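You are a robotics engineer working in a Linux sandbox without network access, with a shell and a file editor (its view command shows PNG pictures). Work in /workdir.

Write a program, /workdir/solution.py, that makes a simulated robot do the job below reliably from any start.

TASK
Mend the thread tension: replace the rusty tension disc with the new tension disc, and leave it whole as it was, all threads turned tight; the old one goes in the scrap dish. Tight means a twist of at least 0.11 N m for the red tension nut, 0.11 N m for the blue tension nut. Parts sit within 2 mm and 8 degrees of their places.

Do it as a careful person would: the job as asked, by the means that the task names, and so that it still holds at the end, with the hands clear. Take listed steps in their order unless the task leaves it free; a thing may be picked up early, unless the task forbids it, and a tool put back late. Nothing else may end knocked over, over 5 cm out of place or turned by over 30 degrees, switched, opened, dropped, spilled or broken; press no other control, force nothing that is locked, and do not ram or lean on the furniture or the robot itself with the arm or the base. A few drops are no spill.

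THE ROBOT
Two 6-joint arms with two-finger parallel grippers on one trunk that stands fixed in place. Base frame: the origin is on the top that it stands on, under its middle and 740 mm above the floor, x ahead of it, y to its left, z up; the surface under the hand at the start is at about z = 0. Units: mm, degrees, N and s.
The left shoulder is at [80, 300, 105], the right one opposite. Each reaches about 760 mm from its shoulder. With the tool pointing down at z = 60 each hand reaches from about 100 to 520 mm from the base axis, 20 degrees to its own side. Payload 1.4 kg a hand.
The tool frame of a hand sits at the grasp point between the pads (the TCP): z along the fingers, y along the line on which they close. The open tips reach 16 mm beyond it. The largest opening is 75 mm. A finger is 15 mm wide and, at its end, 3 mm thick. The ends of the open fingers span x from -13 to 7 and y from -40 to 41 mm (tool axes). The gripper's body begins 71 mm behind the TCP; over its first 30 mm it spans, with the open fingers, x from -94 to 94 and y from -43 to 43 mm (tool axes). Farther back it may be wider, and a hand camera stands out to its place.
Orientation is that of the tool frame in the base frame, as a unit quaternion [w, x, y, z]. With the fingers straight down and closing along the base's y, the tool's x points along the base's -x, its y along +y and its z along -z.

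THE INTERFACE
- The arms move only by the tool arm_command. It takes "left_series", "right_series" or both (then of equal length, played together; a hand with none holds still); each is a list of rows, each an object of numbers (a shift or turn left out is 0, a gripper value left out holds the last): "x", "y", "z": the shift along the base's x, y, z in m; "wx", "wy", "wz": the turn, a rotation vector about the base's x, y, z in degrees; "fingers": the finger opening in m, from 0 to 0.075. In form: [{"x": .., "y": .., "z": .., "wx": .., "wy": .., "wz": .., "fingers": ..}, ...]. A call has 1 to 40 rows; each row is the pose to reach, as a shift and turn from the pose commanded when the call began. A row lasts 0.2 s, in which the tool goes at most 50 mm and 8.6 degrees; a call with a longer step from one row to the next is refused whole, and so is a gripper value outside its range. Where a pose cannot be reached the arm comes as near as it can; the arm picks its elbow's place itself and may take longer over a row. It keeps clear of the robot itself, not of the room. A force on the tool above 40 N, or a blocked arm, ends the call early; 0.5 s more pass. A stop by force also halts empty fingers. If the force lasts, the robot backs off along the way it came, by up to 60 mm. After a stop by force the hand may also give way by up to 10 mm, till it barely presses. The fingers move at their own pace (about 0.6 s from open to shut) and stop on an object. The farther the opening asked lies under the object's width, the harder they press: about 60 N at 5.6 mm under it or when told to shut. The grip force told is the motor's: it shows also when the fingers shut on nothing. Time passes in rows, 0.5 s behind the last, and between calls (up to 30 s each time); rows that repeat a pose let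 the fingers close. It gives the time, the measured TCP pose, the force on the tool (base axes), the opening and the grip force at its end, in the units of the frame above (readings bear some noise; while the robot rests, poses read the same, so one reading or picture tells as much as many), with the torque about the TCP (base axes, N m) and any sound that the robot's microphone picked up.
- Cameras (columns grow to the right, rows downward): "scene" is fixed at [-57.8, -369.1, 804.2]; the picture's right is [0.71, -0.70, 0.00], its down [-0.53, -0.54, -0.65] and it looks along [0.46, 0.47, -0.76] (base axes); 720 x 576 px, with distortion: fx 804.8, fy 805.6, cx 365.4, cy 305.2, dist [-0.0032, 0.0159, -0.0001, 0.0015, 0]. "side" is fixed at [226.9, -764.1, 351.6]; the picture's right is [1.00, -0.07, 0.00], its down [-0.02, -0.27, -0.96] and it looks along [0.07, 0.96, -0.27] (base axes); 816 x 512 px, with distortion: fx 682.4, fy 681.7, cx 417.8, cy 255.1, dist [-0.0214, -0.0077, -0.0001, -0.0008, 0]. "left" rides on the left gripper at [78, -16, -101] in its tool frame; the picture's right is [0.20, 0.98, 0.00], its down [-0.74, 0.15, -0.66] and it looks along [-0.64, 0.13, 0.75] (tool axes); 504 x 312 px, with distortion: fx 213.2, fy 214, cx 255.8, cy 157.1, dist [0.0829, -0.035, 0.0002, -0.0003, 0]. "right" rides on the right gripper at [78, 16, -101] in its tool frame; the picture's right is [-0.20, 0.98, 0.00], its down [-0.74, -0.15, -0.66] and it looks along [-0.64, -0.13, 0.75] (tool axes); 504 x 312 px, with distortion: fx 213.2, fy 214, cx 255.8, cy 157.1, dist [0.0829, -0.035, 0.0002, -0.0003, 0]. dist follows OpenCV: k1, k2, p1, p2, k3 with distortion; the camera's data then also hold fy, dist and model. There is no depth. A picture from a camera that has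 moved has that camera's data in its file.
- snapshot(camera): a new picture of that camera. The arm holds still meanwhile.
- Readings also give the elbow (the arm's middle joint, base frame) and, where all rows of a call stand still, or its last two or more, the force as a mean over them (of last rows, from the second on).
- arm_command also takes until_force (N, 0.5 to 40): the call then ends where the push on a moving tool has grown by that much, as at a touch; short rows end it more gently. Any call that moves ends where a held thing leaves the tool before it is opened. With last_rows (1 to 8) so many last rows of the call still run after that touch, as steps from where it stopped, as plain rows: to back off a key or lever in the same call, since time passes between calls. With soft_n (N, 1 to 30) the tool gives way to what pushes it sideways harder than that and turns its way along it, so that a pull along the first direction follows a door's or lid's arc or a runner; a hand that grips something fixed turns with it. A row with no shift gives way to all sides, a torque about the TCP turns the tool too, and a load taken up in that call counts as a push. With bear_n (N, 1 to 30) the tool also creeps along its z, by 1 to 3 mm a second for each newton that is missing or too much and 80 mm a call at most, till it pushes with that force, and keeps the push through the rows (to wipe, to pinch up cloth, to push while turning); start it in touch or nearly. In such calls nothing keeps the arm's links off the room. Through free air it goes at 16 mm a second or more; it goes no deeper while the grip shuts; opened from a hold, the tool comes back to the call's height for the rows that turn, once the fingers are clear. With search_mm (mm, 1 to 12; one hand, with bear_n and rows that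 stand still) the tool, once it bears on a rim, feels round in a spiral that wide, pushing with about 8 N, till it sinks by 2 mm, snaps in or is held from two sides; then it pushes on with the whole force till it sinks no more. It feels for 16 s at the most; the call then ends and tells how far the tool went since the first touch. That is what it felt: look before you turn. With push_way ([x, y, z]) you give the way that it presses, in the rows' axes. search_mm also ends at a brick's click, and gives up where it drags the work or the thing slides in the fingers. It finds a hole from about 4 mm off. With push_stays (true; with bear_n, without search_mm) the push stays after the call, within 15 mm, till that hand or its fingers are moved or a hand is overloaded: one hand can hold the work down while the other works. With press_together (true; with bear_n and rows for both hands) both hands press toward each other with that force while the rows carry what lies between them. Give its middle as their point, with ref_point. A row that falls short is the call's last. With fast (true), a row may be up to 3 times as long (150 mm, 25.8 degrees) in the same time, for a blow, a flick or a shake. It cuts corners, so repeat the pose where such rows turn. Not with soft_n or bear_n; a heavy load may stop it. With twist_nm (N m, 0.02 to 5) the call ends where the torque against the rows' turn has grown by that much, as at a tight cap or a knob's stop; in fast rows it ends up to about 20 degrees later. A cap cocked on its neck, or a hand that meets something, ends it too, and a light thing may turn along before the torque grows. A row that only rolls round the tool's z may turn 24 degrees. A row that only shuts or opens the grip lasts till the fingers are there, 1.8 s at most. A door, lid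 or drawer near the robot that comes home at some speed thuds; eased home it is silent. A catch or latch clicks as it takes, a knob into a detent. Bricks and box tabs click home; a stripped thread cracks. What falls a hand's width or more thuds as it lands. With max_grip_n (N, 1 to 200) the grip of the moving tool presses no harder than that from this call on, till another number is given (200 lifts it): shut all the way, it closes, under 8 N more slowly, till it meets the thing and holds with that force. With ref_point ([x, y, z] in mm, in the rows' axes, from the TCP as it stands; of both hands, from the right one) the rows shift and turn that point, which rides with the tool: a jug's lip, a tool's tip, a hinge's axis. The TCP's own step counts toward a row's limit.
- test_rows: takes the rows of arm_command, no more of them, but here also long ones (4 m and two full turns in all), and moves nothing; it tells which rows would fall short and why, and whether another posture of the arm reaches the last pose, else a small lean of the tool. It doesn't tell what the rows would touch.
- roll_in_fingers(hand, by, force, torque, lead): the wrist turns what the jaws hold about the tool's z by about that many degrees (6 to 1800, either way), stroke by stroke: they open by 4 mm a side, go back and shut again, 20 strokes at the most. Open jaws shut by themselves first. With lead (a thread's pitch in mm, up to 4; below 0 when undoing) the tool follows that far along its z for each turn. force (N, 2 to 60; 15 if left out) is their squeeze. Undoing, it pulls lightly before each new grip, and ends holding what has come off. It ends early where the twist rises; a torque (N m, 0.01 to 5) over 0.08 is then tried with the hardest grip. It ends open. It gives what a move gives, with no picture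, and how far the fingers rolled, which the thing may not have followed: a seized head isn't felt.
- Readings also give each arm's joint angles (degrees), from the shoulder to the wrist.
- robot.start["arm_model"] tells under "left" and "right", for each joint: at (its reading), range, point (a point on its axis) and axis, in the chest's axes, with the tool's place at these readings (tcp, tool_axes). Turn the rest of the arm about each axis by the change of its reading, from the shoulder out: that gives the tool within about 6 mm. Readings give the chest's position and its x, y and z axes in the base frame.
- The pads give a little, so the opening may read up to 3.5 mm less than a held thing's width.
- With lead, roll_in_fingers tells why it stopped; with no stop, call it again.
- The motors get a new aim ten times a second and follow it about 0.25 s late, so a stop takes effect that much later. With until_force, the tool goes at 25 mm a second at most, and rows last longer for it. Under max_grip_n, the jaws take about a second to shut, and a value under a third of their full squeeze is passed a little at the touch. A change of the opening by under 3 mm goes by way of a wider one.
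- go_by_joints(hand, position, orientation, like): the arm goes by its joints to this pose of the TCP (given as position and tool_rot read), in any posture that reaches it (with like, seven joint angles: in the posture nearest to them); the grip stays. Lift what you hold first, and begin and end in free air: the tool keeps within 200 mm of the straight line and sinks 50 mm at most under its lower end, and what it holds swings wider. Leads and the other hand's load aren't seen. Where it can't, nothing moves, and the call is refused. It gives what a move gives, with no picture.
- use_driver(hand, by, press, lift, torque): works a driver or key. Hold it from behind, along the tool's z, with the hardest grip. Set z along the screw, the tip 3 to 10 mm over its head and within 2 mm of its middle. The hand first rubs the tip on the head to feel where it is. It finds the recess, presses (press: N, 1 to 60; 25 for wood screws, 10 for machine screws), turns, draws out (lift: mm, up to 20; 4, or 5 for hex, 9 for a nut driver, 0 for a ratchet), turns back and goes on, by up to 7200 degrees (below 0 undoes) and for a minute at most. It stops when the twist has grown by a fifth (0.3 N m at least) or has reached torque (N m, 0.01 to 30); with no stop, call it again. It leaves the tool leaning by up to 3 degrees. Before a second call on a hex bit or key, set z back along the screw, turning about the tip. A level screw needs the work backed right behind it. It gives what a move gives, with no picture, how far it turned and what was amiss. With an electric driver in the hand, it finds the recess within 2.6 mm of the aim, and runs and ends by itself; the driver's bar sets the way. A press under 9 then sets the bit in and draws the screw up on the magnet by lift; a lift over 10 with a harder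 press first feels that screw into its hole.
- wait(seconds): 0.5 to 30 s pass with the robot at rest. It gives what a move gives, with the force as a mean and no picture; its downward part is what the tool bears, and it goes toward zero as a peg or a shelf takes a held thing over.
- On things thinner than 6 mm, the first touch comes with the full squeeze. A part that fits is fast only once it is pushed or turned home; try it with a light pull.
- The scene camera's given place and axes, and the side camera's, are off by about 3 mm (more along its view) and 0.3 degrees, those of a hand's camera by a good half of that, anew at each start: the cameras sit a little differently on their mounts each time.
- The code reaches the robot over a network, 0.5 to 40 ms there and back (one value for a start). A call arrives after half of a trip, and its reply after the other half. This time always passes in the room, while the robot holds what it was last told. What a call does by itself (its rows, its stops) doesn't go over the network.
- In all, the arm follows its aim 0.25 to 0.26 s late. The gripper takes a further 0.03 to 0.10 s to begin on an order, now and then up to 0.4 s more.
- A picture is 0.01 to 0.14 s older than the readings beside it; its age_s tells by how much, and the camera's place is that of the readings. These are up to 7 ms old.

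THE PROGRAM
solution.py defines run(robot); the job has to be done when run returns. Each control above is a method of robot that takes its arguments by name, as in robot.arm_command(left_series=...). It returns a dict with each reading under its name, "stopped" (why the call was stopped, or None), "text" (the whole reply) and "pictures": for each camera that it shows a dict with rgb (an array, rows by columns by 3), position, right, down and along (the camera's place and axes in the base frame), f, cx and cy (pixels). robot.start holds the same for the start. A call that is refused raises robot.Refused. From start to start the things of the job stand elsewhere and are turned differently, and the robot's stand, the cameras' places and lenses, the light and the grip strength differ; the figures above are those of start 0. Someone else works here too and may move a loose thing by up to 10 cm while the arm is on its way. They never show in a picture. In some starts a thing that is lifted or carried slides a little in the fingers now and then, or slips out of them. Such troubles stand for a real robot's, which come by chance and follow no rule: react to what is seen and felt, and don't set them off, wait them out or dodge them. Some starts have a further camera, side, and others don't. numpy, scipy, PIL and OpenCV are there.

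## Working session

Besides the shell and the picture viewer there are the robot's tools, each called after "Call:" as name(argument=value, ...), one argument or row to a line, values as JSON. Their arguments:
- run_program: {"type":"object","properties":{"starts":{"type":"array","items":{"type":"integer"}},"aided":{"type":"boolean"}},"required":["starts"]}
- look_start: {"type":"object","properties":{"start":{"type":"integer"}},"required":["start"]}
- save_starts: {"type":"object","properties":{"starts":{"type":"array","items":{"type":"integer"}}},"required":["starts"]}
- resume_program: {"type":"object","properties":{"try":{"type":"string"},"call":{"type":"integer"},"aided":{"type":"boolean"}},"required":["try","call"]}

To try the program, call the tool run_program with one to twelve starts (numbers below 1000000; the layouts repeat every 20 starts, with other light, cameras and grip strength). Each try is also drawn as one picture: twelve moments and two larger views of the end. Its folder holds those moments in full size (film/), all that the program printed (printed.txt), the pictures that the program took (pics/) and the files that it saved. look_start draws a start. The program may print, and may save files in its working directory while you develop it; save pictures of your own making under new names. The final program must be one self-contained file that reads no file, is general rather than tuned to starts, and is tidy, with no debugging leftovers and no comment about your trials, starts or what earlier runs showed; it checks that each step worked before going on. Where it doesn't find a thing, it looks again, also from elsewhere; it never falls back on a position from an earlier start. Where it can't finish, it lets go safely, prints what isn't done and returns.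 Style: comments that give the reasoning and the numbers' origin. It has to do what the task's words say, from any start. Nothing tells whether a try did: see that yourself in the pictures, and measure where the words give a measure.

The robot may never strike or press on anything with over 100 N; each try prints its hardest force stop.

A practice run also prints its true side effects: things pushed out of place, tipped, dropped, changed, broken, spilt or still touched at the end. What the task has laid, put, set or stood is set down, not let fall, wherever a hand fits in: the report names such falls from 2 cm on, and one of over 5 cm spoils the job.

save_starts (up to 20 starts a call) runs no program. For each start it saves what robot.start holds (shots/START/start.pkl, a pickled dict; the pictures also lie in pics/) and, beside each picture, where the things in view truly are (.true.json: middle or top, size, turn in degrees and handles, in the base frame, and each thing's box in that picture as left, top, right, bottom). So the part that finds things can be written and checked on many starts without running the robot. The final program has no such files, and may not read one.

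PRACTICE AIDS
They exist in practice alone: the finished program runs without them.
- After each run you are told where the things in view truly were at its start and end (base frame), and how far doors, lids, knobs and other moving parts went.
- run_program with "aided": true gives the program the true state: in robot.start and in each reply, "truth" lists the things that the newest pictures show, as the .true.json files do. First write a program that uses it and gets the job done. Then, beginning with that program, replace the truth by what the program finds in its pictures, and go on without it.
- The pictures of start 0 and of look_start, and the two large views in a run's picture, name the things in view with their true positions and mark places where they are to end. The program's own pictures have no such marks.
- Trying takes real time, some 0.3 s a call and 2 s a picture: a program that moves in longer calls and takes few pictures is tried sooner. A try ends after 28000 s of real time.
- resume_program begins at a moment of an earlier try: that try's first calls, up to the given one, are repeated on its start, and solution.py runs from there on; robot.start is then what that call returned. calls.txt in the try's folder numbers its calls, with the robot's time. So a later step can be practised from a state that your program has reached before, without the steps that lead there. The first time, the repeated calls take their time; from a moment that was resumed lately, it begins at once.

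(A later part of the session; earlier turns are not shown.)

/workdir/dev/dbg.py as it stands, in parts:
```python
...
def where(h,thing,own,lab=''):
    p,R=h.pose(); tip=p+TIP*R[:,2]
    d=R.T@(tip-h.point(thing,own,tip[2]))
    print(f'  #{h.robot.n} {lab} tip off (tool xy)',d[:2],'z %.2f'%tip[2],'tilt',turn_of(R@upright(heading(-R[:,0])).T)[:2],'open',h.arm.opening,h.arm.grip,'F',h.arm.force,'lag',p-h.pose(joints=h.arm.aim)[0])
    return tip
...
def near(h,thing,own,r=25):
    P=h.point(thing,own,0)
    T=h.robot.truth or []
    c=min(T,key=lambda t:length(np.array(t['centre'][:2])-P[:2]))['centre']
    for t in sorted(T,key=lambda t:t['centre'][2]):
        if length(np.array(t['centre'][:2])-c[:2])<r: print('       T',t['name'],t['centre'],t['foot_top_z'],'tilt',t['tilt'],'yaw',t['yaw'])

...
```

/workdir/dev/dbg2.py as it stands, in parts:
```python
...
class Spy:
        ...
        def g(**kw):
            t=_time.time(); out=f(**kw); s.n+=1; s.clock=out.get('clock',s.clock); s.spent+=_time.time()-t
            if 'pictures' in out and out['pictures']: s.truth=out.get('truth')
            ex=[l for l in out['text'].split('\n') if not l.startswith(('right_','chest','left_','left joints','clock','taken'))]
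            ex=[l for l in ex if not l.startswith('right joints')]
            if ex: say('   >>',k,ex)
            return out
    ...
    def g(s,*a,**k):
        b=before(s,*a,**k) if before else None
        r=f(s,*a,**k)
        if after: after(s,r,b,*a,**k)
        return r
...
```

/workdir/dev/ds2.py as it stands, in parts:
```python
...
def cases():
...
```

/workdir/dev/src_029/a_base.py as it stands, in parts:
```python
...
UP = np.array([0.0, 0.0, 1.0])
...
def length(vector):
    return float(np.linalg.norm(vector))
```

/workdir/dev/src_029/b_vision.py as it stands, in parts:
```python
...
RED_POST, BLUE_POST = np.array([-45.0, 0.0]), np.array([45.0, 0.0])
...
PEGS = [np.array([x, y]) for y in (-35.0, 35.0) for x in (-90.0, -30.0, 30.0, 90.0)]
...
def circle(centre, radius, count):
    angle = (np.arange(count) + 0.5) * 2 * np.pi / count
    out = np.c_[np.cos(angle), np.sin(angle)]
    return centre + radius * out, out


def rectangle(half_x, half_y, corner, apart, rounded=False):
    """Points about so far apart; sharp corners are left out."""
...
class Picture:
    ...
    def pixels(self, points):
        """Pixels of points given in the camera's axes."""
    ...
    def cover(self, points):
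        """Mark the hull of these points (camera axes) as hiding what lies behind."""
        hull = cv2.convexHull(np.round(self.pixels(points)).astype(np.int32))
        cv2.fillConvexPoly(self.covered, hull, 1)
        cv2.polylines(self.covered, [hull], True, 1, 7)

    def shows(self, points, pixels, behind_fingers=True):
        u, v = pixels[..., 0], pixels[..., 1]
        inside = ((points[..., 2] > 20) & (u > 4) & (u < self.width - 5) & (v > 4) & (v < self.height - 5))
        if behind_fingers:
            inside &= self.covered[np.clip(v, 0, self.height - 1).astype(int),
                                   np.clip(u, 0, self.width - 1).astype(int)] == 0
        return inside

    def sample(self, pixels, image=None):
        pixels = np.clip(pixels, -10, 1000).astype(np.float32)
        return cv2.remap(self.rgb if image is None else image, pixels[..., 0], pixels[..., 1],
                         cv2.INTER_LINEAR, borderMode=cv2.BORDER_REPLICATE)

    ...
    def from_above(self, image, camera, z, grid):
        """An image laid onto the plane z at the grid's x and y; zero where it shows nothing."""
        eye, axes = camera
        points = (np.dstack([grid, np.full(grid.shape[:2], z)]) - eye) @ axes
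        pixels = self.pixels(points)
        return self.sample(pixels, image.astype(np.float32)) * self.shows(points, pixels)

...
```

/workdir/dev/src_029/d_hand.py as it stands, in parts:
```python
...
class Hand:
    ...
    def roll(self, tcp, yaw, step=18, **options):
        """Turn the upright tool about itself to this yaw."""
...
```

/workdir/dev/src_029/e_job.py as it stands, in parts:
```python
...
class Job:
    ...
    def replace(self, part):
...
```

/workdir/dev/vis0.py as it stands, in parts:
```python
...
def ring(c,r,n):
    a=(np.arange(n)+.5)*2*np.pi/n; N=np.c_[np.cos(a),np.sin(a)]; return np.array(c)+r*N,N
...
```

```bash
cd /workdir && cat > dev/pf.py <<'EOF'
import sys,time; sys.path.insert(0,'/workdir/dev'); from ds2 import *
# name: height, lower rim, upper rim, hole's lower end, upper end  (radius, height)
SH={'red nut':(15,[(12,3.9),(12,13.7),(3.3,0),(3.3,15)]),'washer':(4,[(10.5,0),(10.4,4),(3.7,0),(3.7,4)]),
'spring':(18,[(10,1),(6.5,17),(8,0),(4.3,18)]),'cup':(7,[(14.4,0),(14.4,7),(3.7,0),(3.7,1)]),'felt pad':(4,[(14,0),(14,4),(3.7,0),(3.7,4)]),
'upper disc':(3.5,[(16,2.5),(16,3.5),(3.7,0),(3.7,1)]),'new disc':(3.5,[(16,0),(16,1),(3.7,2.5),(3.7,3.5)])}
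SH['rusty disc']=SH['new disc']
def unit(v): return v/np.maximum(np.linalg.norm(v,axis=-1,keepdims=True),1e-9)
def part_outline(name,centres,axes,eye):
    H,prof=SH[name]; prof=np.array(prof)-[0,H/2]
    sight=unit(eye-centres); up=(axes*sight).sum(1)>0
    side=unit(np.cross(axes,sight))[:,None]; front=np.cross(side,axes[:,None])
    P,T=[],[]
    rims=[]
    for pair,angles in(((1,0),np.arange(24)*15.),((0,1),np.linspace(-80,80,10)),((3,2),np.arange(10)*36.)):
        r,h=prof[np.where(up,*pair)].T[...,None,None]
        cos,sin=(f(np.radians(angles))[None,:,None] for f in(np.cos,np.sin))
        P.append(centres[:,None]+h*axes[:,None]+r*(cos*front+sin*side)); T.append((cos*side-sin*front)*r*np.radians(angles[1]-angles[0]))
    for s in(1,-1):
        r,h=np.linspace(prof[0],prof[1],5)[1:-1].T[:,None,:,None]
        P.append(centres[:,None]+h*axes[:,None]+s*r*side); T.append(np.broadcast_to(((prof[1]-prof[0])[1]*axes[:,None]+s*(prof[1]-prof[0])[0]*side)/3,P[-1].shape))
    return np.concatenate(P,1),np.concatenate(T,1)
def gradient(p,blur):
    im=np.log(cv2.GaussianBlur(p.rgb,(0,0),blur)+15)
    gx,gy=(cv2.Sobel(im,-1,*d,scale=blur/8) for d in((1,0),(0,1)))
    return np.dstack([(gx*gx).sum(-1),(gx*gy).sum(-1),(gy*gy).sum(-1)])
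SAT=.03
def score(name,centres,axes,views,blur):
    total,weight=0,1e-6
    for p,(eye,R) in views:
        if blur not in p.g: p.g[blur]=gradient(p,blur)
        P,T=part_outline(name,centres,axes,eye); P=(P-eye)@R
        px=p.pixels(P); t=(p.pixels(P+.1*T@R)-px)*10; w=np.linalg.norm(t,axis=-1); t/=np.maximum(w,1e-9)[...,None]
        xx,xy,yy=np.moveaxis(p.sample(px,p.g[blur]),-1,0)
        along=xx*t[...,0]**2+2*xy*t[...,0]*t[...,1]+yy*t[...,1]**2; across=xx+yy-along
        e=np.sqrt(np.maximum(across,0))-1.5*np.sqrt(np.maximum(along,0)); e=np.maximum(e,0); e=e/(e+SAT)
        w=w*p.shows(P,px); w[:,34:44]*=HOLE
        total=total+(w*e).sum(1); weight=weight+w.sum(1)
    return total/weight
HOLE=1.5
def locate(name,views,near,seed=0):
    rng=np.random.default_rng(seed)
    for p,_ in views: p.g={}
    n=6000
    centres=np.r_[near[:2],0]+rng.uniform([-22,-22,0],[22,22,38],(n,3)); axes=unit(rng.normal(size=(n,3)))
    flat=rng.random(n)<.4; axes[flat]=np.sign(axes[flat,2:])*UP
    for blur,keep,kids,step in((3,300,0,0),(2,120,12,3),(2,60,25,2),(1.2,40,30,1.2),(1.2,24,40,.8),(.7,16,60,.5),(.7,16,60,.3),(.7,16,60,.2),(.7,16,60,.12)):
        if kids:
            m=len(centres); c=centres[:,None]+step*rng.normal(size=(m,kids,3)); a=unit(axes[:,None]+step/12*rng.normal(size=(m,kids,3)))
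            c[:,0],a[:,0]=centres,axes
            s=score(name,c.reshape(-1,3),a.reshape(-1,3),views,blur).reshape(m,kids); b=s.argmax(1); r=np.arange(m); centres,axes,s=c[r,b],a[r,b],s[r,b]
        else: s=score(name,centres,axes,views,blur)
        o=np.argsort(-s)[:keep]; centres,axes,s=centres[o],axes[o],s[o]
        if step==1.2 or step==.8:
            H,prof=SH[name]; mid=(prof[0][1]+prof[1][1]-H)
            centres=np.vstack([centres,centres+mid*axes]); axes=np.vstack([axes,-axes])
    other=s[(axes@axes[0])<0]
    return centres[0],axes[0],s[0],other.max() if len(other) else 0
def show(name,views,c,a,size=36,sc=4):
    ims=[]
    for p,(eye,R) in views:
        P,_=part_outline(name,c[None],a[None],eye); px=p.pixels((P[0]-eye)@R); m=p.pixels((c-eye)@R).round().astype(int)
        im=cv2.copyMakeBorder(p.data['rgb'][...,::-1].copy(),200,200,200,200,0); m=np.clip(m,-100,[600,400]); im=im[200+m[1]-size//2-4:200+m[1]+size//2+4,200+m[0]-size//2-4:200+m[0]+size//2+4]
        im=cv2.resize(im,None,fx=sc,fy=sc,interpolation=cv2.INTER_CUBIC)
        for q in px: cv2.circle(im,tuple(int(v) for v in (q-m+size//2+4+.5)*sc),1,(255,0,255),-1)
        ims.append(im)
    return np.hstack(ims)
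def one(i):
    c=C[i]; views=[(p,p.frames['tray']) for p in c['views']]; t=time.time()
    ce,a,s,o=locate(c['name'],views,c['own']+np.random.default_rng(i).uniform(-10,10,3))
    tilt=np.degrees(np.arccos(a[2])); T=c['true']['tilt']
    if c['name'] in('new disc','rusty disc'): T=180-T
    if c['name'] in('washer','felt pad'): tilt,T=min(tilt,180-tilt),min(T,180-T)
    bad=abs(tilt-T)>10 or length(ce-c['own'])>4
    return bad,f"{i} {c['n']} {c['name']} err {(ce-c['own']).round(1)} tilt {tilt:.0f} true {T} s {s:.2f} other {o:.2f} ok {[int(any(p.ok)) for p in c['views']]} {time.time()-t:.1f}s"+(' <<<' if bad else ''),show(c['name'],views,ce,a)
if __name__=='__main__':
    C=cases(); I=[i for i,c in enumerate(C) if c['views']]
    from multiprocessing import Pool
    cv2.setNumThreads(1)
    R=Pool(4).map(one,I)
    for b,t,_ in R: print(t)
    B=[im for b,t,im in R if b][:14]
    if len(B)%2: B.append(B[0]*0)
    cv2.imwrite('/tmp/v.png',np.vstack([np.hstack(B[k:k+2]) for k in range(0,len(B),2)]))
EOF
nproc; OMP_NUM_THREADS=1 python3 dev/pf.py
```

```text
2
0 20 red nut err [-0.7  0.2 -0.3] tilt 166 true 0 s 0.79 other 0.78 ok [1, 1, 1, 1] 3.9s <<<
1 20 washer err [-0.7 -0.2 -0.5] tilt 4 true 0 s 0.80 other 0.80 ok [1, 1, 1, 1] 3.7s
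3 20 cup err [-0.6 -0.7  0. ] tilt 8 true 0 s 0.78 other 0.00 ok [1, 1, 1, 1] 3.5s
4 20 felt pad err [-0.1 -1.1 -0.1] tilt 45 true 46 s 0.79 other 0.79 ok [1, 1, 1, 1] 3.7s
5 20 upper disc err [-0.2  0.7  0.3] tilt 5 true 0 s 0.86 other 0.00 ok [1, 1, 1, 1] 3.9s
7 20 new disc err [-0.1 -0.9 -0.1] tilt 5 true 0 s 0.72 other 0.00 ok [1, 1, 1, 1] 3.4s
8 22 red nut err [-1.   3.  -1.1] tilt 161 true 0 s 0.77 other 0.00 ok [1, 1, 1, 1] 3.8s <<<
9 22 washer err [-0.1 -0.2 -0.6] tilt 13 true 0 s 0.70 other 0.70 ok [1, 1, 1, 1] 3.4s <<<
10 22 spring err [18.1 26.6 23.8] tilt 122 true 101 s 0.59 other 0.57 ok [1, 0, 1, 1] 3.6s <<<
11 22 cup err [0.2 0.5 0.7] tilt 10 true 12 s 0.79 other 0.00 ok [1, 1, 1, 1] 3.2s
12 22 felt pad err [ 0.7  1.2 -0.5] tilt 40 true 13 s 0.82 other 0.82 ok [1, 1, 1, 1] 3.6s <<<
13 22 upper disc err [ 13.8 -23.4   9.5] tilt 174 true 14 s 0.78 other 0.72 ok [1, 1, 1, 1] 3.7s <<<
15 22 new disc err [ 0.9  0.4 -0.9] tilt 6 true 0 s 0.82 other 0.00 ok [1, 1, 1, 1] 3.9s
16 24 red nut err [-0.5  2.9 -0.8] tilt 92 true 90 s 0.60 other 0.60 ok [1, 1, 1, 1] 3.3s
17 24 washer err [ 0.3 -0.1 -1.2] tilt 12 true 12 s 0.82 other 0.82 ok [1, 1, 1, 1] 3.4s
18 24 spring err [ 0.8 -2.8 14.4] tilt 108 true 180 s 0.60 other 0.00 ok [1, 1, 1, 1] 3.5s <<<
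19 24 cup err [-0.4 -0.4  0.7] tilt 5 true 0 s 0.79 other 0.00 ok [1, 0, 1, 1] 3.7s
20 24 felt pad err [-0.8 -1.4 -0.6] tilt 3 true 0 s 0.87 other 0.87 ok [1, 1, 1, 1] 4.1s
21 24 upper disc err [-1.5 -0.7 -0.4] tilt 175 true 0 s 0.84 other 0.84 ok [1, 0, 1, 1] 4.1s <<<
22 24 rusty disc err [-1.  -0.6  0.4] tilt 4 true 0 s 0.77 other 0.00 ok [1, 1, 1, 1] 4.3s
23 24 new disc err [-0.1 -1.6 -1.2] tilt 29 true 28 s 0.84 other 0.00 ok [1, 1, 1, 1] 3.8s
24 25 red nut err [-1.  -0.5 -0.5] tilt 164 true 0 s 0.74 other 0.74 ok [1, 1, 1, 1] 4.0s <<<
25 25 washer err [ 14.  -36.9  -4.9] tilt 82 true 0 s 0.72 other 0.72 ok [1, 1, 1, 1] 3.9s <<<
26 25 spring err [-3.3 -1.4 -7. ] tilt 174 true 180 s 0.49 other 0.45 ok [0, 0, 1, 0] 4.0s <<<
27 25 cup err [-1.3 -1.8  0.6] tilt 4 true 0 s 0.77 other 0.00 ok [1, 1, 1, 1] 3.8s
28 25 felt pad err [-1.2 -1.7 -1.9] tilt 3 true 0 s 0.87 other 0.87 ok [1, 1, 1, 1] 4.1s
29 25 upper disc err [ 0.3 -2.2  2.2] tilt 12 true 0 s 0.81 other 0.81 ok [1, 1, 1, 1] 4.3s <<<
30 25 rusty disc err [-1.1 -0.3 -1.1] tilt 4 true 0 s 0.82 other 0.00 ok [1, 1, 1, 1] 4.1s
31 25 new disc err [-1.2 -1.1 -2. ] tilt 5 true 0 s 0.86 other 0.00 ok [1, 1, 1, 1] 3.8s
32 26 red nut err [ 1.5  0.5 -1.5] tilt 167 true 0 s 0.79 other 0.79 ok [1, 0, 1, 1] 4.3s <<<
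33 26 washer err [ 0.8  0.4 -2. ] tilt 26 true 20 s 0.82 other 0.81 ok [1, 1, 1, 1] 4.4s
34 26 spring err [-0.2  1.  -6.8] tilt 113 true 101 s 0.53 other 0.53 ok [0, 0, 1, 0] 4.5s <<<
35 26 cup err [ 1.2 -0.3 -0.1] tilt 11 true 0 s 0.76 other 0.00 ok [1, 1, 1, 1] 3.7s <<<
36 26 felt pad err [ 0.9 -0.7  0.3] tilt 54 true 54 s 0.73 other 0.73 ok [1, 1, 1, 1] 3.9s
37 26 upper disc err [ 1.2 -0.5  0.4] tilt 16 true 0 s 0.82 other 0.81 ok [1, 1, 1, 1] 3.8s <<<
39 26 new disc err [ 0.9 -0.7  1.6] tilt 6 true 180 s 0.75 other 0.73 ok [1, 1, 1, 1] 4.3s <<<
40 28 red nut err [-1.1 10.9 25.1] tilt 61 true 90 s 0.61 other 0.60 ok [0, 0, 0, 0] 4.0s <<<
41 28 washer err [ 0.8 -0.4 -1.2] tilt 6 true 0 s 0.83 other 0.83 ok [1, 1, 1, 1] 4.2s
42 28 spring err [ 1.8  3.8 -6.7] tilt 116 true 101 s 0.57 other 0.56 ok [1, 1, 1, 1] 4.1s <<<
43 28 cup err [ 0.4 -1.5  1.6] tilt 2 true 0 s 0.79 other 0.00 ok [1, 1, 1, 1] 4.5s
44 28 felt pad err [ 0.1 -0.  -1. ] tilt 1 true 0 s 0.88 other 0.88 ok [1, 1, 1, 1] 4.2s
45 28 upper disc err [ 0.1 -0.9  2.6] tilt 3 true 0 s 0.75 other 0.00 ok [1, 1, 1, 1] 4.4s
47 28 new disc err [ 0.6 -1.3 -0.1] tilt 3 true 0 s 0.82 other 0.00 ok [1, 1, 1, 1] 4.1s
48 29 red nut err [-0.6  1.8 -1.7] tilt 10 true 0 s 0.72 other 0.71 ok [1, 1, 1, 1] 4.0s <<<
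49 29 washer err [ 1.2  0.6 -0.6] tilt 8 true 0 s 0.79 other 0.79 ok [1, 1, 1, 1] 4.2s
50 29 spring err [ 3.2  1.2 -4.8] tilt 68 true 101 s 0.55 other 0.55 ok [0, 0, 1, 0] 4.2s <<<
51 29 cup err [2.4 0.2 0.1] tilt 3 true 0 s 0.82 other 0.00 ok [1, 0, 1, 1] 4.0s
52 29 felt pad err [ 0.8 -0.9 -0.5] tilt 4 true 0 s 0.87 other 0.87 ok [1, 1, 1, 1] 3.5s
53 29 upper disc err [ 0.6 -0.2  1.4] tilt 9 true 0 s 0.75 other 0.74 ok [1, 1, 1, 1] 2.8s
55 29 new disc err [ 0.4 -0.8  1.6] tilt 176 true 180 s 0.80 other 0.80 ok [1, 1, 1, 1] 1.6s
```

View /tmp/v.png

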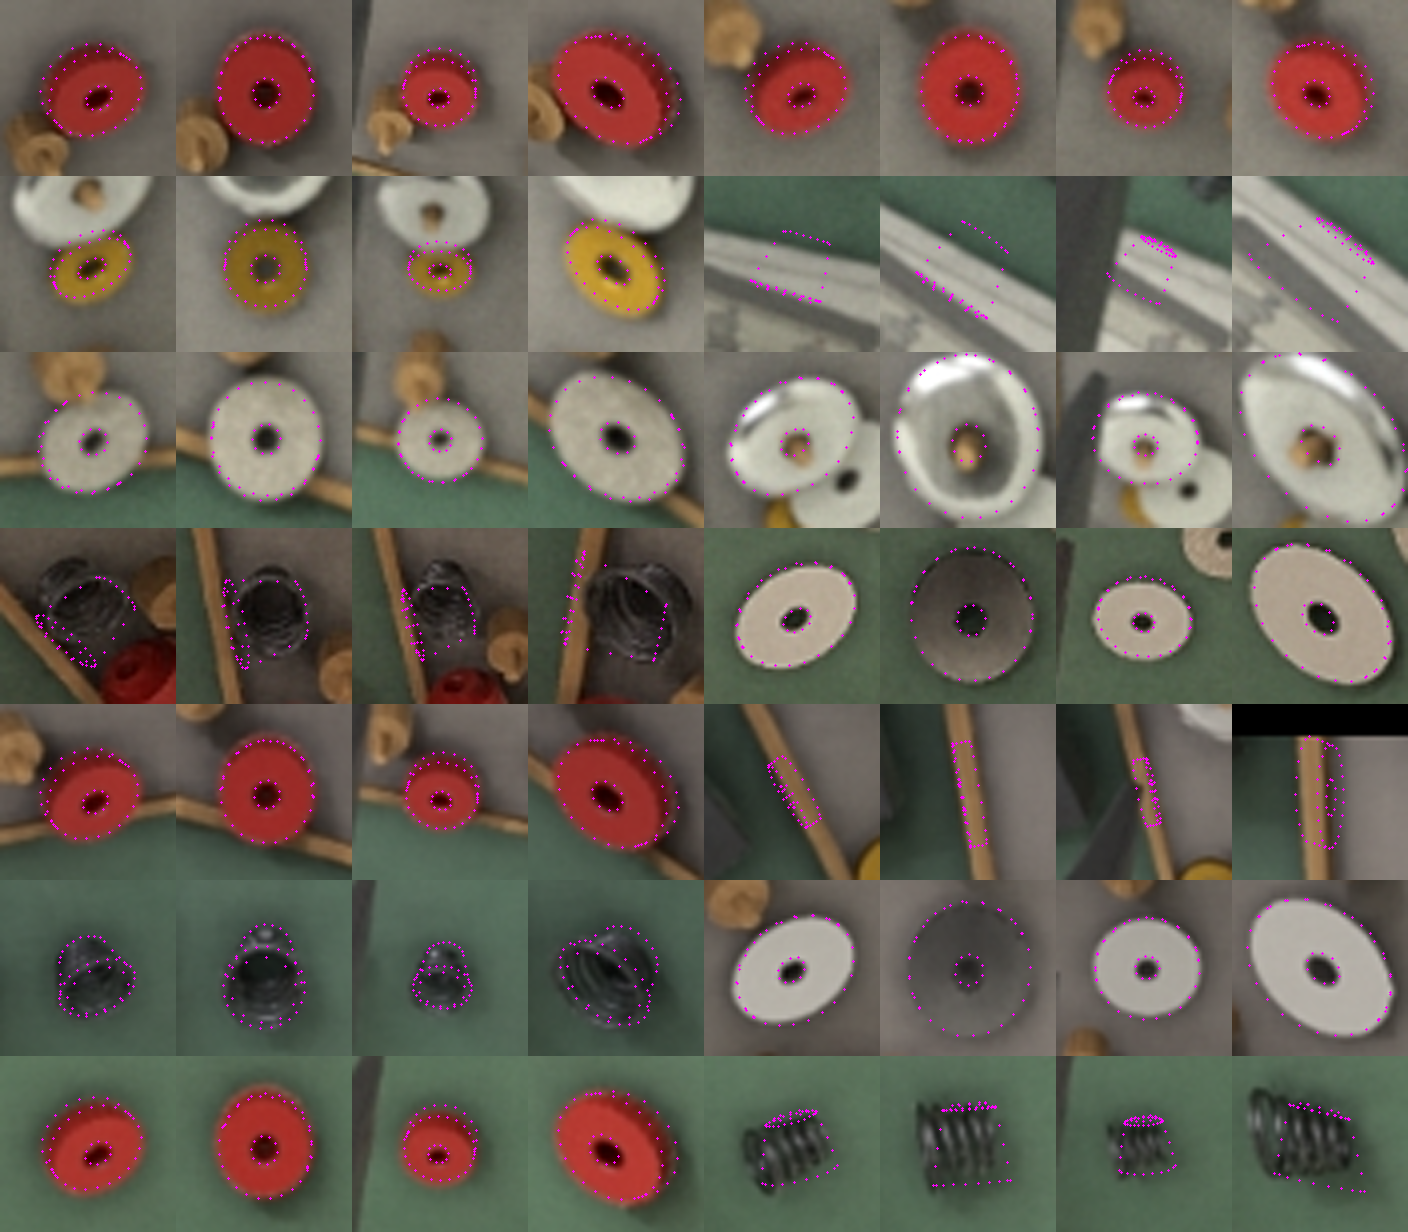

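```bash
cd /workdir && cat > dev/pf2.py <<'EOF'
import sys,time; sys.path.insert(0,'/workdir/dev'); from ds2 import *
SH={'red nut':(15,[(7,0),(12,3.9),(12,13.7),(11,15)]),'washer':(4,[(10.5,0),(10.4,4)]),
'spring':(18,[(10,0.5),(6.3,17.5)]),'cup':(7,[(14.4,0),(14.4,7)]),'felt pad':(4,[(14,0),(14,4)]),
'upper disc':(3.5,[(6,0),(16,2.5),(16,3.5)]),'new disc':(3.5,[(16,0),(16,1),(6,3.5)])}
SH['rusty disc']=SH['new disc']
def unit(v): return v/np.maximum(np.linalg.norm(v,axis=-1,keepdims=True),1e-9)
Z=10; HALF=80
def patch(near): return near[:2]+np.dstack(np.meshgrid(*[np.arange(-HALF,HALF+1.)]*2,indexing='ij'))
def silhouette(name,centres,axes,eye):
    H,prof=SH[name]; r,h=(np.array(prof)-[0,H/2]).T
    sight=unit(eye-centres); first=unit(np.cross(sight,[1,0,0])); ring=circle(0,1,24)[0]
    normals=ring@np.stack([first,np.cross(sight,first)],1)
    along=(normals*axes[:,None]).sum(-1,keepdims=True); radial=normals-along*axes[:,None]
    k=np.argmax(h*along+r*np.sqrt(1-np.minimum(along**2,1)),-1)[...,None]
    P=centres[:,None]+h[k]*axes[:,None]+r[k]*unit(radial)
    return (eye+(P-eye)*((Z-eye[2])/(P[...,2:]-eye[2])))[...,:2]
def score(name,centres,axes,views,near):
    tot=0
    for eye,fg in views:
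        q=(silhouette(name,centres,axes,eye)-near[:2]+HALF); n=np.roll(q,-1,1); m=((q+n)/2).astype(np.float32)
        S=np.cumsum(fg,0).astype(np.float32)
        tot=tot+(cv2.remap(S,m[...,1],m[...,0]-.5,cv2.INTER_LINEAR,borderMode=cv2.BORDER_REPLICATE)*(n-q)[...,1]).sum(1)
    return tot
def change(old,oc,new,nc,grid):
    o,n=[np.dstack([p.from_above(np.log(cv2.GaussianBlur(p.rgb[...,i],(0,0),BL)+15),c,Z,grid) for i in range(3)]) for p,c in((old,oc),(new,nc))]
    both=np.minimum(o,n)[...,0]>0
    if not both.any(): return 0*both
    n=n-np.median((n-o)[both],0)
    d=np.maximum(n-cv2.dilate(o,None),cv2.erode(o,None)-n).max(-1)
    eye=nc[0]; w=both*(1+((grid-eye[:2])**2).sum(-1)/eye[2]**2)**-1.5
    d=cv2.morphologyEx(d,cv2.MORPH_CLOSE,np.ones((5,5)))
    level=max(.08,LV*np.percentile(d[HALF-20:HALF+20,HALF-20:HALF+20],90))
    return w*(np.clip(2*d/level,0,2)-1)
BL=.7; LV=.9
def locate(name,views,near,seed=0):
    rng=np.random.default_rng(seed); n=3000
    centres=np.r_[near[:2],0]+rng.uniform([-22,-22,0],[22,22,38],(n,3)); axes=unit(rng.normal(size=(n,3)))
    for step in (4,3,2,2,1.5,1,.7,.5,.3,0):
        s=score(name,centres,axes,views,near); o=np.argsort(-s)[:60]; o=np.repeat(o,25)
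        centres=centres[o]+step*rng.normal(size=(len(o),3)); axes=unit(axes[o]+step/10*rng.normal(size=(len(o),3)))
    return centres[0],axes[0],s.max()
def show(name,views,c,a,near):
    ims=[]
    for eye,fg in views:
        q=silhouette(name,c[None],a[None],eye)[0]-near[:2]+HALF
        im=cv2.resize(np.dstack([np.clip(128+127*fg,0,255)]*3).astype(np.uint8),None,fx=2,fy=2)
        cv2.polylines(im,[((q[:,::-1]+.5)*2).astype(np.int32)],True,(255,0,255)); ims.append(im[80:-80,80:-80])
    return np.hstack(ims)
def one(i):
    c=C[i]; t=time.time(); near=c['own']+np.random.default_rng(i).uniform(-8,8,3); grid=patch(near)
    for b in c['after']:
        eye,ax=b.frames['block']; b.cover((np.vstack([np.c_[circle(RED_POST,19,12)[0],np.full(12,z)] for z in (52,108)])-eye)@ax)
        if c['name']=='new disc':
            eye,ax=b.frames['tray']; b.cover((np.vstack([np.c_[circle(PEGS[3],18,12)[0],np.full(12,z)] for z in (10,25)])-eye)@ax)
    views=[(b.frames['tray'][0],change(a,a.frames['tray'],b,b.frames['tray'],grid)) for a,b in zip(c['before'],c['after'])]
    ce,a,s=locate(c['name'],views,near)
    tilt=np.degrees(np.arccos(a[2])); T=c['true']['tilt']
    tilt,T=min(tilt,180-tilt),min(T,180-T)
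    bad=abs(tilt-T)>20 or length(ce-c['own'])>5
    return bad,f"{i} {c['name']} err {(ce-c['own']).round()} tilt {tilt:.0f}/{T} s {s:.0f}"+(' <<<' if bad else ''),show(c['name'],views,ce,a,near)
if __name__=='__main__':
    C=cases(); I=[i for i,c in enumerate(C) if c['views']]
    from multiprocessing import Pool
    cv2.setNumThreads(1)
    R=Pool(2).map(one,I)
    print(' | '.join(t for b,t,_ in R if not b)); print('\n'.join(t for b,t,_ in R if b))
    B=[im for b,t,im in R if b][:12]
    if len(B)%2: B.append(B[0]*0)
    cv2.imwrite('/tmp/v.png',np.vstack([np.hstack(B[k:k+2]) for k in range(0,len(B),2)]))
EOF
OMP_NUM_THREADS=1 python3 dev/pf2.py 2>&1 | grep -v Warn
```

```text
3 cup err [-1.  1. -3.] tilt 16/0 s 859 | 5 upper disc err [-1. -0.  3.] tilt 4/0 s 1389 | 7 new disc err [-1. -0. -1.] tilt 8/0 s 641 | 11 cup err [ 2.  2. -2.] tilt 30/12 s 576 | 12 felt pad err [ 0.  3. -1.] tilt 3/13 s 602 | 15 new disc err [ 2. -1.  1.] tilt 3/0 s 841 | 16 red nut err [-3.  1.  0.] tilt 79/90 s 490 | 22 rusty disc err [-2. -2. -0.] tilt 8/0 s 646 | 28 felt pad err [-1. -2.  1.] tilt 6/0 s 802 | 32 red nut err [ 2. -2.  2.] tilt 7/0 s 564 | 41 washer err [ 1. -3.  3.] tilt 10/0 s 389 | 44 felt pad err [ 0. -1.  1.] tilt 3/0 s 824 | 51 cup err [ 2.  1. -2.] tilt 4/0 s 480 | 52 felt pad err [ 1.  1. -2.] tilt 3/0 s 558 | 53 upper disc err [ 1. -1.  4.] tilt 2/0 s 478
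0 red nut err [-1.  3. -1.] tilt 83/0 s 727 <<<
1 washer err [-2.  4. -4.] tilt 15/0 s 665 <<<
4 felt pad err [ 0. -8.  5.] tilt 56/46 s 581 <<<
8 red nut err [  8. -12.  26.] tilt 74/0 s 340 <<<
9 washer err [-1. -2.  7.] tilt 20/0 s 288 <<<
10 spring err [ 2. -3.  3.] tilt 45/79 s 550 <<<
13 upper disc err [ 15. -18.  35.] tilt 84/14 s 844 <<<
17 washer err [-0. -5.  6.] tilt 58/12 s 241 <<<
18 spring err [  2.  16. -11.] tilt 62/0 s 400 <<<
19 cup err [-1. -3.  2.] tilt 84/0 s 482 <<<
20 felt pad err [-1. -1. -0.] tilt 85/0 s 257 <<<
21 upper disc err [ 12. -18.  18.] tilt 89/0 s 562 <<<
23 new disc err [ 26. -28.  32.] tilt 84/28 s 1301 <<<
24 red nut err [  3. -13.   5.] tilt 88/0 s 479 <<<
25 washer err [-1. -4.  3.] tilt 4/0 s 343 <<<
26 spring err [-2. -5. -3.] tilt 18/0 s 353 <<<
27 cup err [ -2.   7. -12.] tilt 18/0 s 568 <<<
29 upper disc err [ 1. -5.  7.] tilt 22/0 s 877 <<<
30 rusty disc err [-1.  1. -5.] tilt 8/0 s 1076 <<<
31 new disc err [13. -1. 22.] tilt 82/0 s 951 <<<
33 washer err [ 1. -6.  4.] tilt 19/20 s 396 <<<
34 spring err [ 6. -6. -2.] tilt 50/79 s 553 <<<
35 cup err [-0.  5. -7.] tilt 28/0 s 772 <<<
36 felt pad err [13.  7.  7.] tilt 79/54 s 979 <<<
37 upper disc err [10.  4.  4.] tilt 77/0 s 1256 <<<
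39 new disc err [16. -8. -0.] tilt 83/0 s 708 <<<
40 red nut err [  1. -22.  25.] tilt 71/90 s 314 <<<
42 spring err [ -2.  10. -16.] tilt 82/79 s 704 <<<
43 cup err [-3.  6. -8.] tilt 57/0 s 645 <<<
45 upper disc err [-1. -2.  8.] tilt 5/0 s 840 <<<
47 new disc err [27.  4.  0.] tilt 79/0 s 1000 <<<
48 red nut err [-2. -5. 10.] tilt 28/0 s 540 <<<
49 washer err [  7. -16.  14.] tilt 73/0 s 227 <<<
50 spring err [ 2. -9.  7.] tilt 44/79 s 311 <<<
55 new disc err [-0.  1. -2.] tilt 67/0 s 734 <<<
```

View /tmp/v.png

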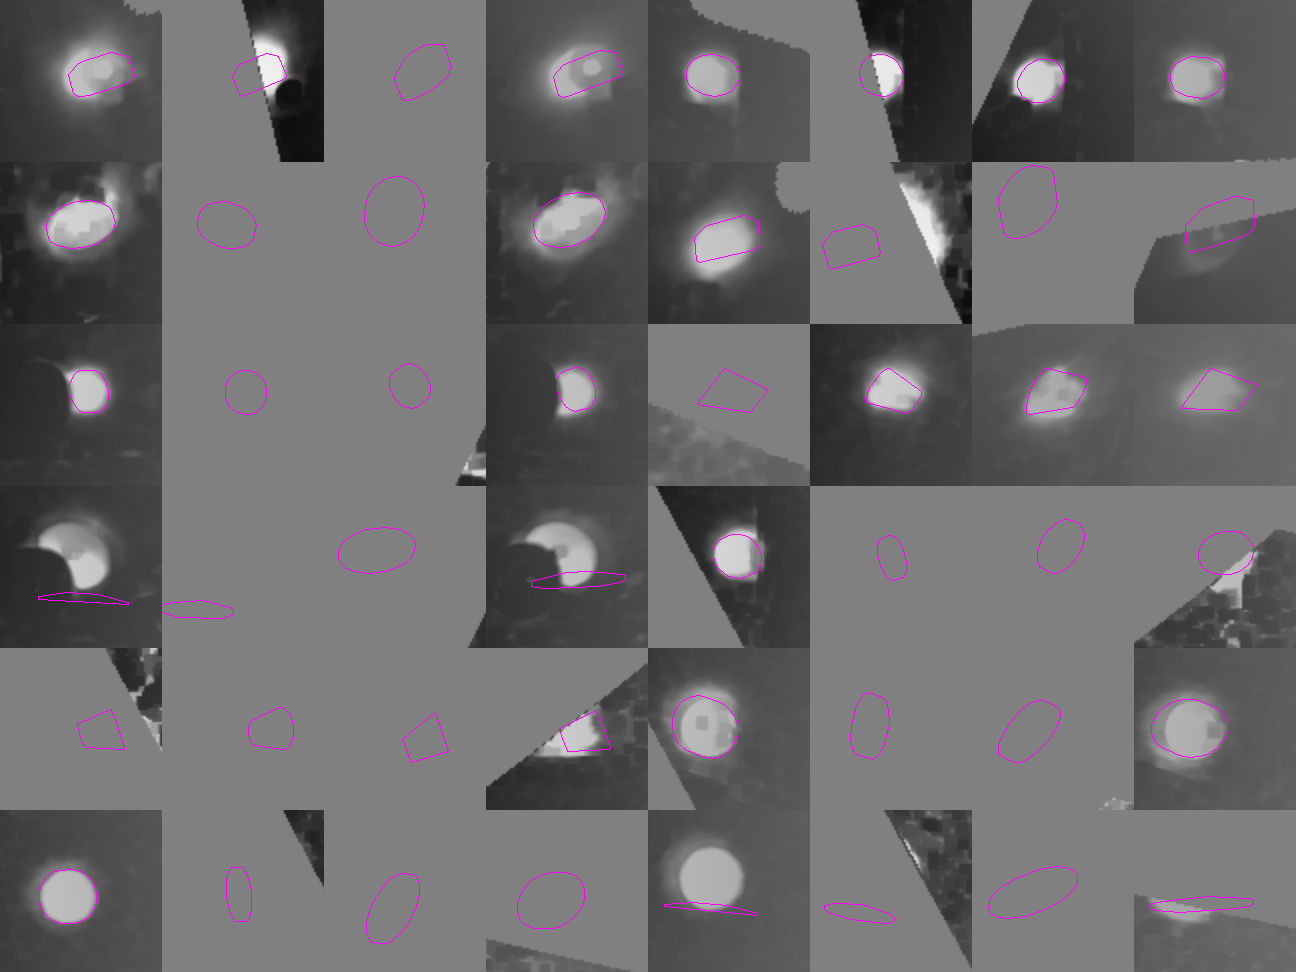

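```bash
cd /workdir && python3 - <<'EOF'
s=open('dev/pf2.py').read()
s=s.replace("""    return (eye+(P-eye)""","""    P=np.linspace(P,np.roll(P,-1,1),3,endpoint=False,axis=2).reshape(len(P),-1,3)
    return (eye+(P-eye)""").replace("circle(0,1,24)","circle(0,1,20)")
s=s.replace("BL=.7; LV=.9","""BL=.7; LV=.9
def foreign(p,cam,grid):
    im=np.log(np.dstack([p.from_above(p.rgb[...,i],cam,Z,grid) for i in range(3)])+15)
    seen=im[...,0]>np.log(15.01)
    r,g,b=np.moveaxis(im,-1,0)
    green=(g-r)
    on_tray=(np.abs(grid)<[122,67]).all(-1)
    odd=np.ones(grid.shape[:2])*9.
    t=seen&(green>.1)&~on_tray
    if t.sum()>100:
        ref=np.median(im[t],0); d=im-ref; odd=np.linalg.norm(d-d.mean(-1,keepdims=True),axis=-1)/GL
        odd=np.maximum(odd,np.abs(d.mean(-1))/.7)
    if (seen&on_tray).sum()>100:
        d=im-np.median(im[seen&on_tray],0); o=np.maximum(np.linalg.norm(d-d.mean(-1,keepdims=True),axis=-1)/.12,np.maximum(d.mean(-1)/.18,-d.mean(-1)/.35))
        odd=np.where((np.abs(grid)<[128,73]).all(-1),np.minimum(o,odd),odd)
    wood=(r-b>.25)&(r-b<.95)&(r-g>.25*(r-b))&(r-g<.6*(r-b))
    odd=cv2.morphologyEx(odd,cv2.MORPH_CLOSE,np.ones((3,3)))
    return np.clip(2*odd-2,-1,1)*seen*(1-cv2.dilate(wood.astype(np.uint8),None)*(odd>1))
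GL=.11""")
s=s.replace("""    ce,a,s=locate""","""    for p in c['views']:
        eye,ax=p.frames['block']; p.cover((np.vstack([np.c_[rectangle(101,51,0,50)[0],np.full(len(rectangle(101,51,0,50)[0]),z)] for z in (0,28)])-eye)@ax)
        eye,ax=p.frames['tray']
        for q in c['lying']+([] if c['name']=='new disc' else [np.r_[PEGS[3],22]]): p.cover((np.vstack([np.c_[circle(q[:2],13,12)[0],np.full(12,q[2]+z)] for z in (-3,3)])-eye)@ax)
    views=[max(views,key=lambda v:v[1].clip(0).sum())] if 0 else views
    views+=[(p.frames['tray'][0],foreign(p,p.frames['tray'],grid)) for p in c['views']]
    ce,a,s=locate""")
s=s.replace("np.vstack([np.hstack(B[k:k+2]) for k in range(0,len(B),2)])","np.vstack(B[:8])").replace("ims.append(im[80:-80,80:-80])","ims.append(im[90:-90,80:-80])")
open('dev/pf2.py','w').write(s)
EOF
OMP_NUM_THREADS=1 python3 dev/pf2.py 2>&1 | grep -v Warn
```

```text
0 red nut err [-0. -2.  4.] tilt 3/0 s 2981 | 1 washer err [-1.  1. -1.] tilt 16/0 s 1710 | 3 cup err [-1.  1.  0.] tilt 11/0 s 2610 | 4 felt pad err [-2. -2. -0.] tilt 43/46 s 2202 | 5 upper disc err [-0. -0.  0.] tilt 7/0 s 3769 | 7 new disc err [-0. -0. -3.] tilt 3/0 s 1750 | 9 washer err [-1.  1.  1.] tilt 10/0 s 872 | 10 spring err [ 1.  2. -3.] tilt 76/79 s 459 | 12 felt pad err [ 0.  3. -0.] tilt 6/13 s 2571 | 15 new disc err [ 1.  1. -3.] tilt 2/0 s 2511 | 20 felt pad err [-1. -2.  1.] tilt 2/0 s 1957 | 21 upper disc err [-1. -1.  2.] tilt 1/0 s 1143 | 22 rusty disc err [-2. -1.  0.] tilt 12/0 s 906 | 25 washer err [-0. -1. -1.] tilt 4/0 s 1298 | 27 cup err [-1.  0. -1.] tilt 10/0 s 2141 | 28 felt pad err [-1. -3.  1.] tilt 1/0 s 2567 | 30 rusty disc err [-1.  1. -3.] tilt 9/0 s 2028 | 31 new disc err [-1. -1. -4.] tilt 5/0 s 2665 | 32 red nut err [ 2. -1.  0.] tilt 3/0 s 2747 | 35 cup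 err [ 1.  1. -0.] tilt 8/0 s 2566 | 37 upper disc err [1. 0. 1.] tilt 4/0 s 3290 | 41 washer err [ 0.  1. -2.] tilt 7/0 s 1165 | 43 cup err [ 0. -0.  2.] tilt 13/0 s 2414 | 44 felt pad err [-0.  0. -1.] tilt 3/0 s 2582 | 47 new disc err [ 0. -0. -4.] tilt 9/0 s 1156 | 49 washer err [ 0.  2. -1.] tilt 7/0 s 1161 | 51 cup err [1. 1. 0.] tilt 11/0 s 1251 | 52 felt pad err [ 0. -1.  0.] tilt 3/0 s 2934 | 53 upper disc err [ 1. -1.  3.] tilt 3/0 s 2509 | 55 new disc err [ 1. -1.  2.] tilt 3/0 s 2727
8 red nut err [ 2. -1.  5.] tilt 5/0 s 2729 <<<
11 cup err [ 2.  2. -1.] tilt 36/12 s 1883 <<<
13 upper disc err [-3.  0.  7.] tilt 26/14 s 1096 <<<
16 red nut err [ 0. -2.  5.] tilt 25/90 s 2889 <<<
17 washer err [ 0. -2.  4.] tilt 45/12 s 1356 <<<
18 spring err [ 0. -2.  2.] tilt 82/0 s 1466 <<<
19 cup err [ 1. -3.  5.] tilt 11/0 s 2205 <<<
23 new disc err [-1. -3. -8.] tilt 23/28 s 937 <<<
24 red nut err [-1. -3.  7.] tilt 14/0 s 2975 <<<
26 spring err [-3.  0. -7.] tilt 49/0 s 330 <<<
29 upper disc err [ 1. -5.  4.] tilt 53/0 s 1809 <<<
33 washer err [1. 1. 1.] tilt 42/20 s 1735 <<<
34 spring err [ 2. -0. -5.] tilt 83/79 s 566 <<<
36 felt pad err [ 15.  21. -12.] tilt 70/54 s 2407 <<<
39 new disc err [-3. -0. -9.] tilt 29/0 s 566 <<<
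40 red nut err [ 6. 24. 63.] tilt 75/90 s 5199 <<<
42 spring err [-4. 12. -5.] tilt 54/79 s 1542 <<<
45 upper disc err [-0. -5.  6.] tilt 11/0 s 2177 <<<
48 red nut err [-1. -3.  6.] tilt 52/0 s 2807 <<<
50 spring err [-15.  22.  69.] tilt 49/79 s 3878 <<<
```

View /tmp/v.png

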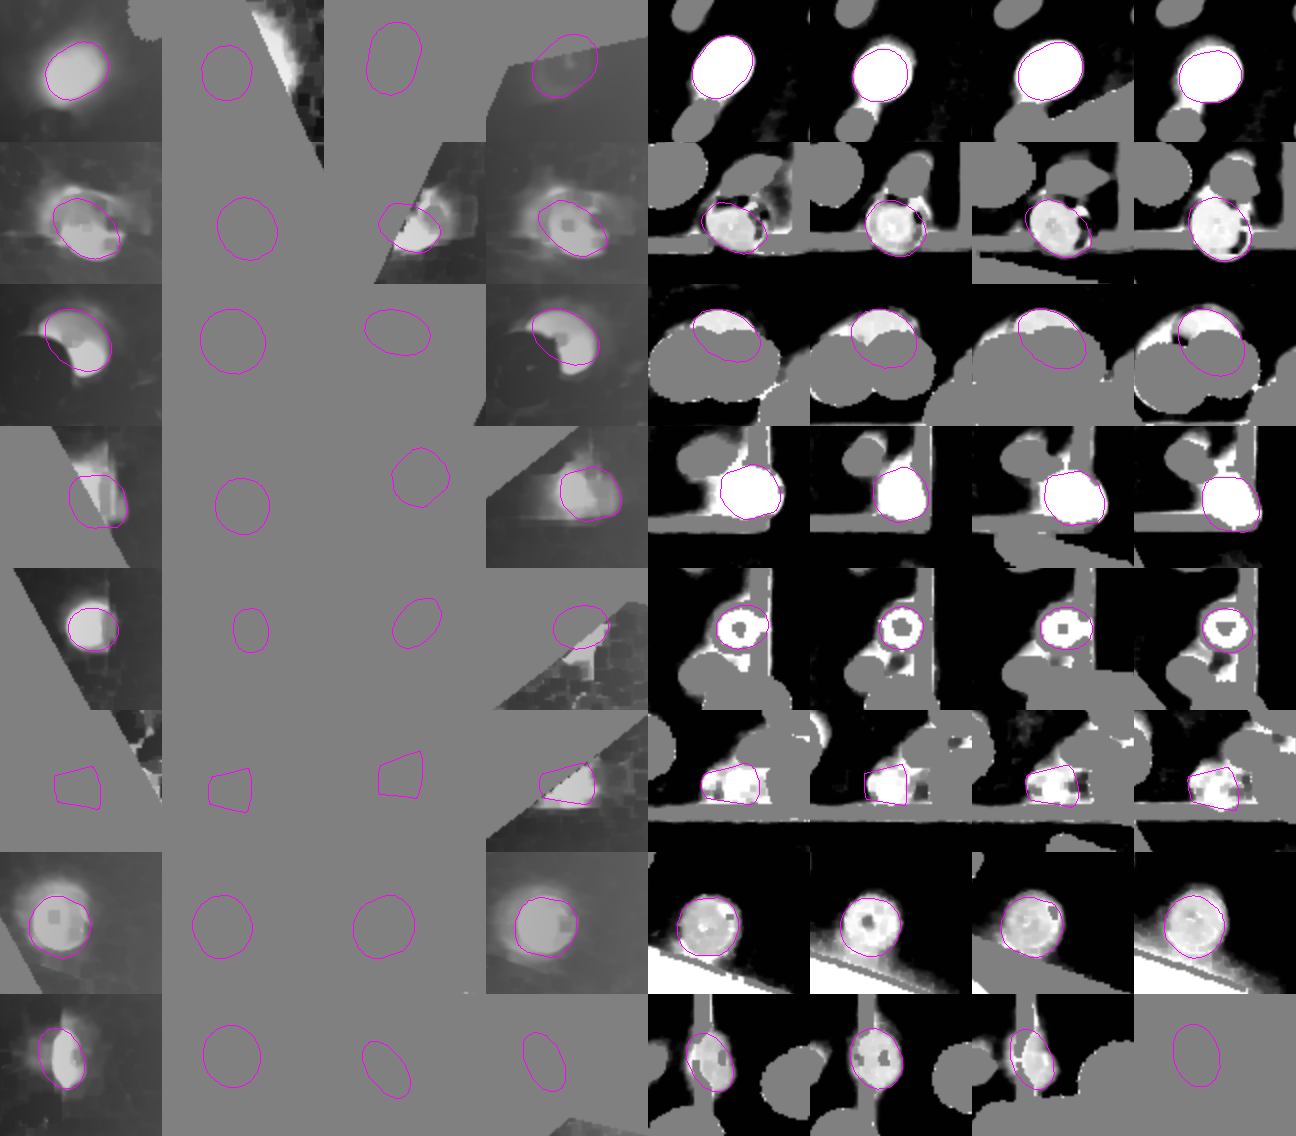

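View /tmp/v.png

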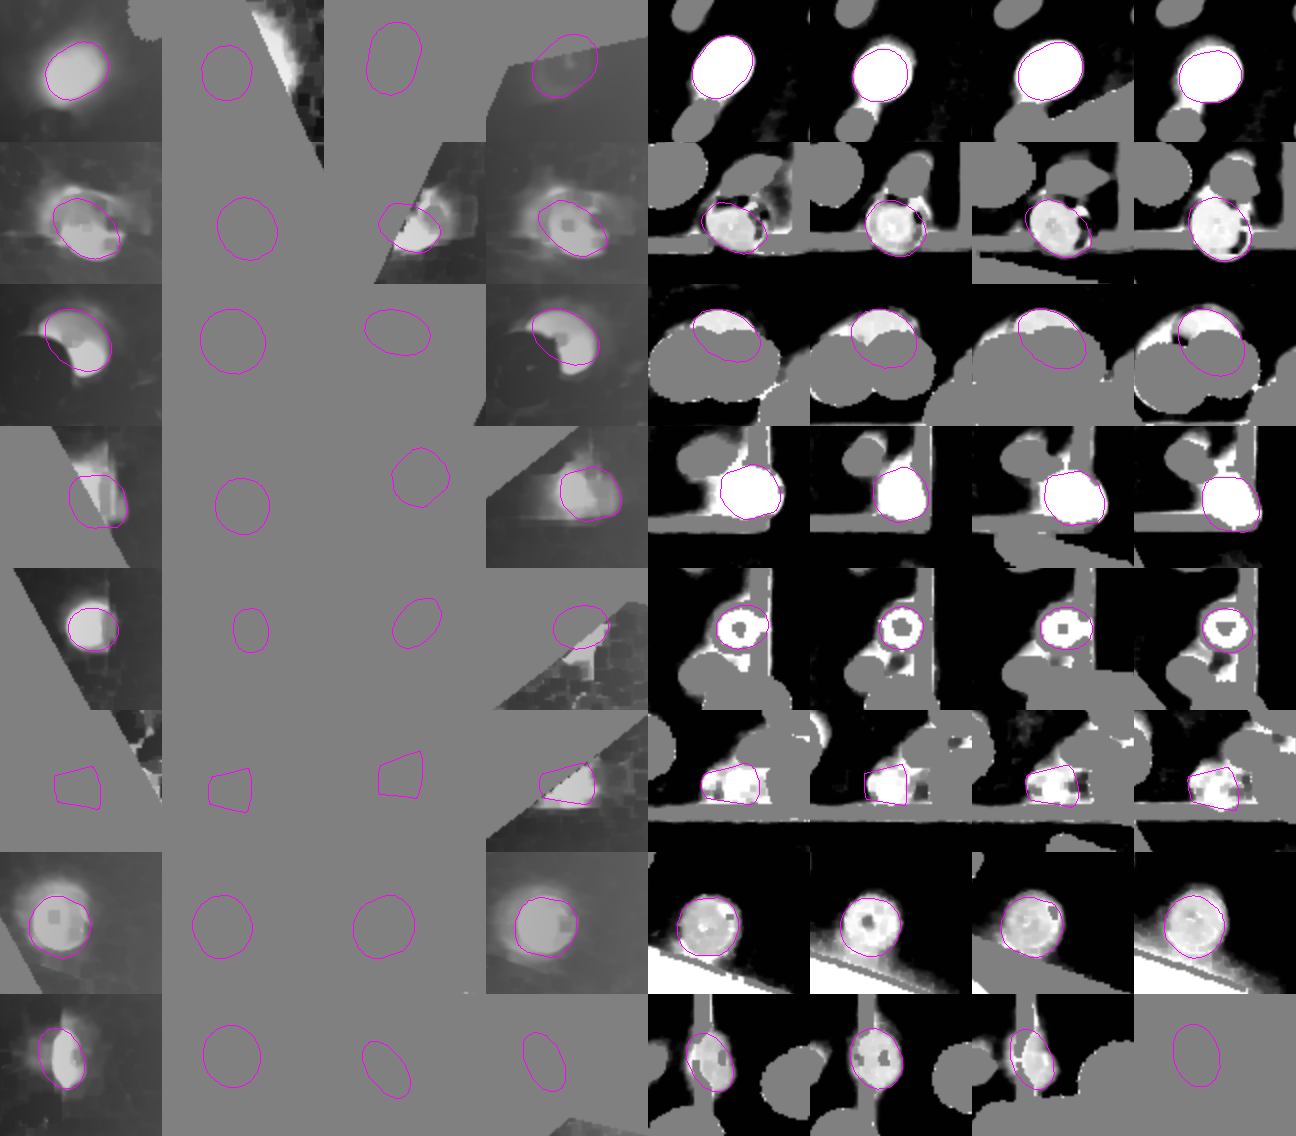

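```bash
cd /workdir && sed -i 's/n=n-np.median((n-o)\[both\],0)/n=n-(np.median((n-o)[both],0) if both.any() else 0)/' dev/pf3.py && time OMP_NUM_THREADS=1 python3 dev/pf3.py 2>&1 | grep -v Warn
```

```text
18 spring err [ 4.  6. -1.] tilt 100 true 180 s 0.41 other 0.00 ok 4
21 upper disc err [-1. -1. -0.] tilt 180 true 0 s 0.66 other 0.00 ok 3
26 spring err [-0. -5. -0.] tilt 168 true 180 s 0.25 other 0.00 ok 1
29 upper disc err [ 0. -2.  2.] tilt 180 true 0 s 0.63 other 0.63 ok 4
37 upper disc err [ 1. -1.  1.] tilt 180 true 0 s 0.63 other 0.00 ok 4
39 new disc err [ 1. -0.  1.] tilt 0 true 180 s 0.48 other 0.48 ok 4
40 red nut err [ 4. -4. -1.] tilt 93 true 90 s 0.43 other 0.00 ok 0
50 spring err [ 1. -3.  6.] tilt 70 true 101 s 0.32 other 0.30 ok 1
real	1m8.975s
user	2m1.960s
sys	0m4.742s
```

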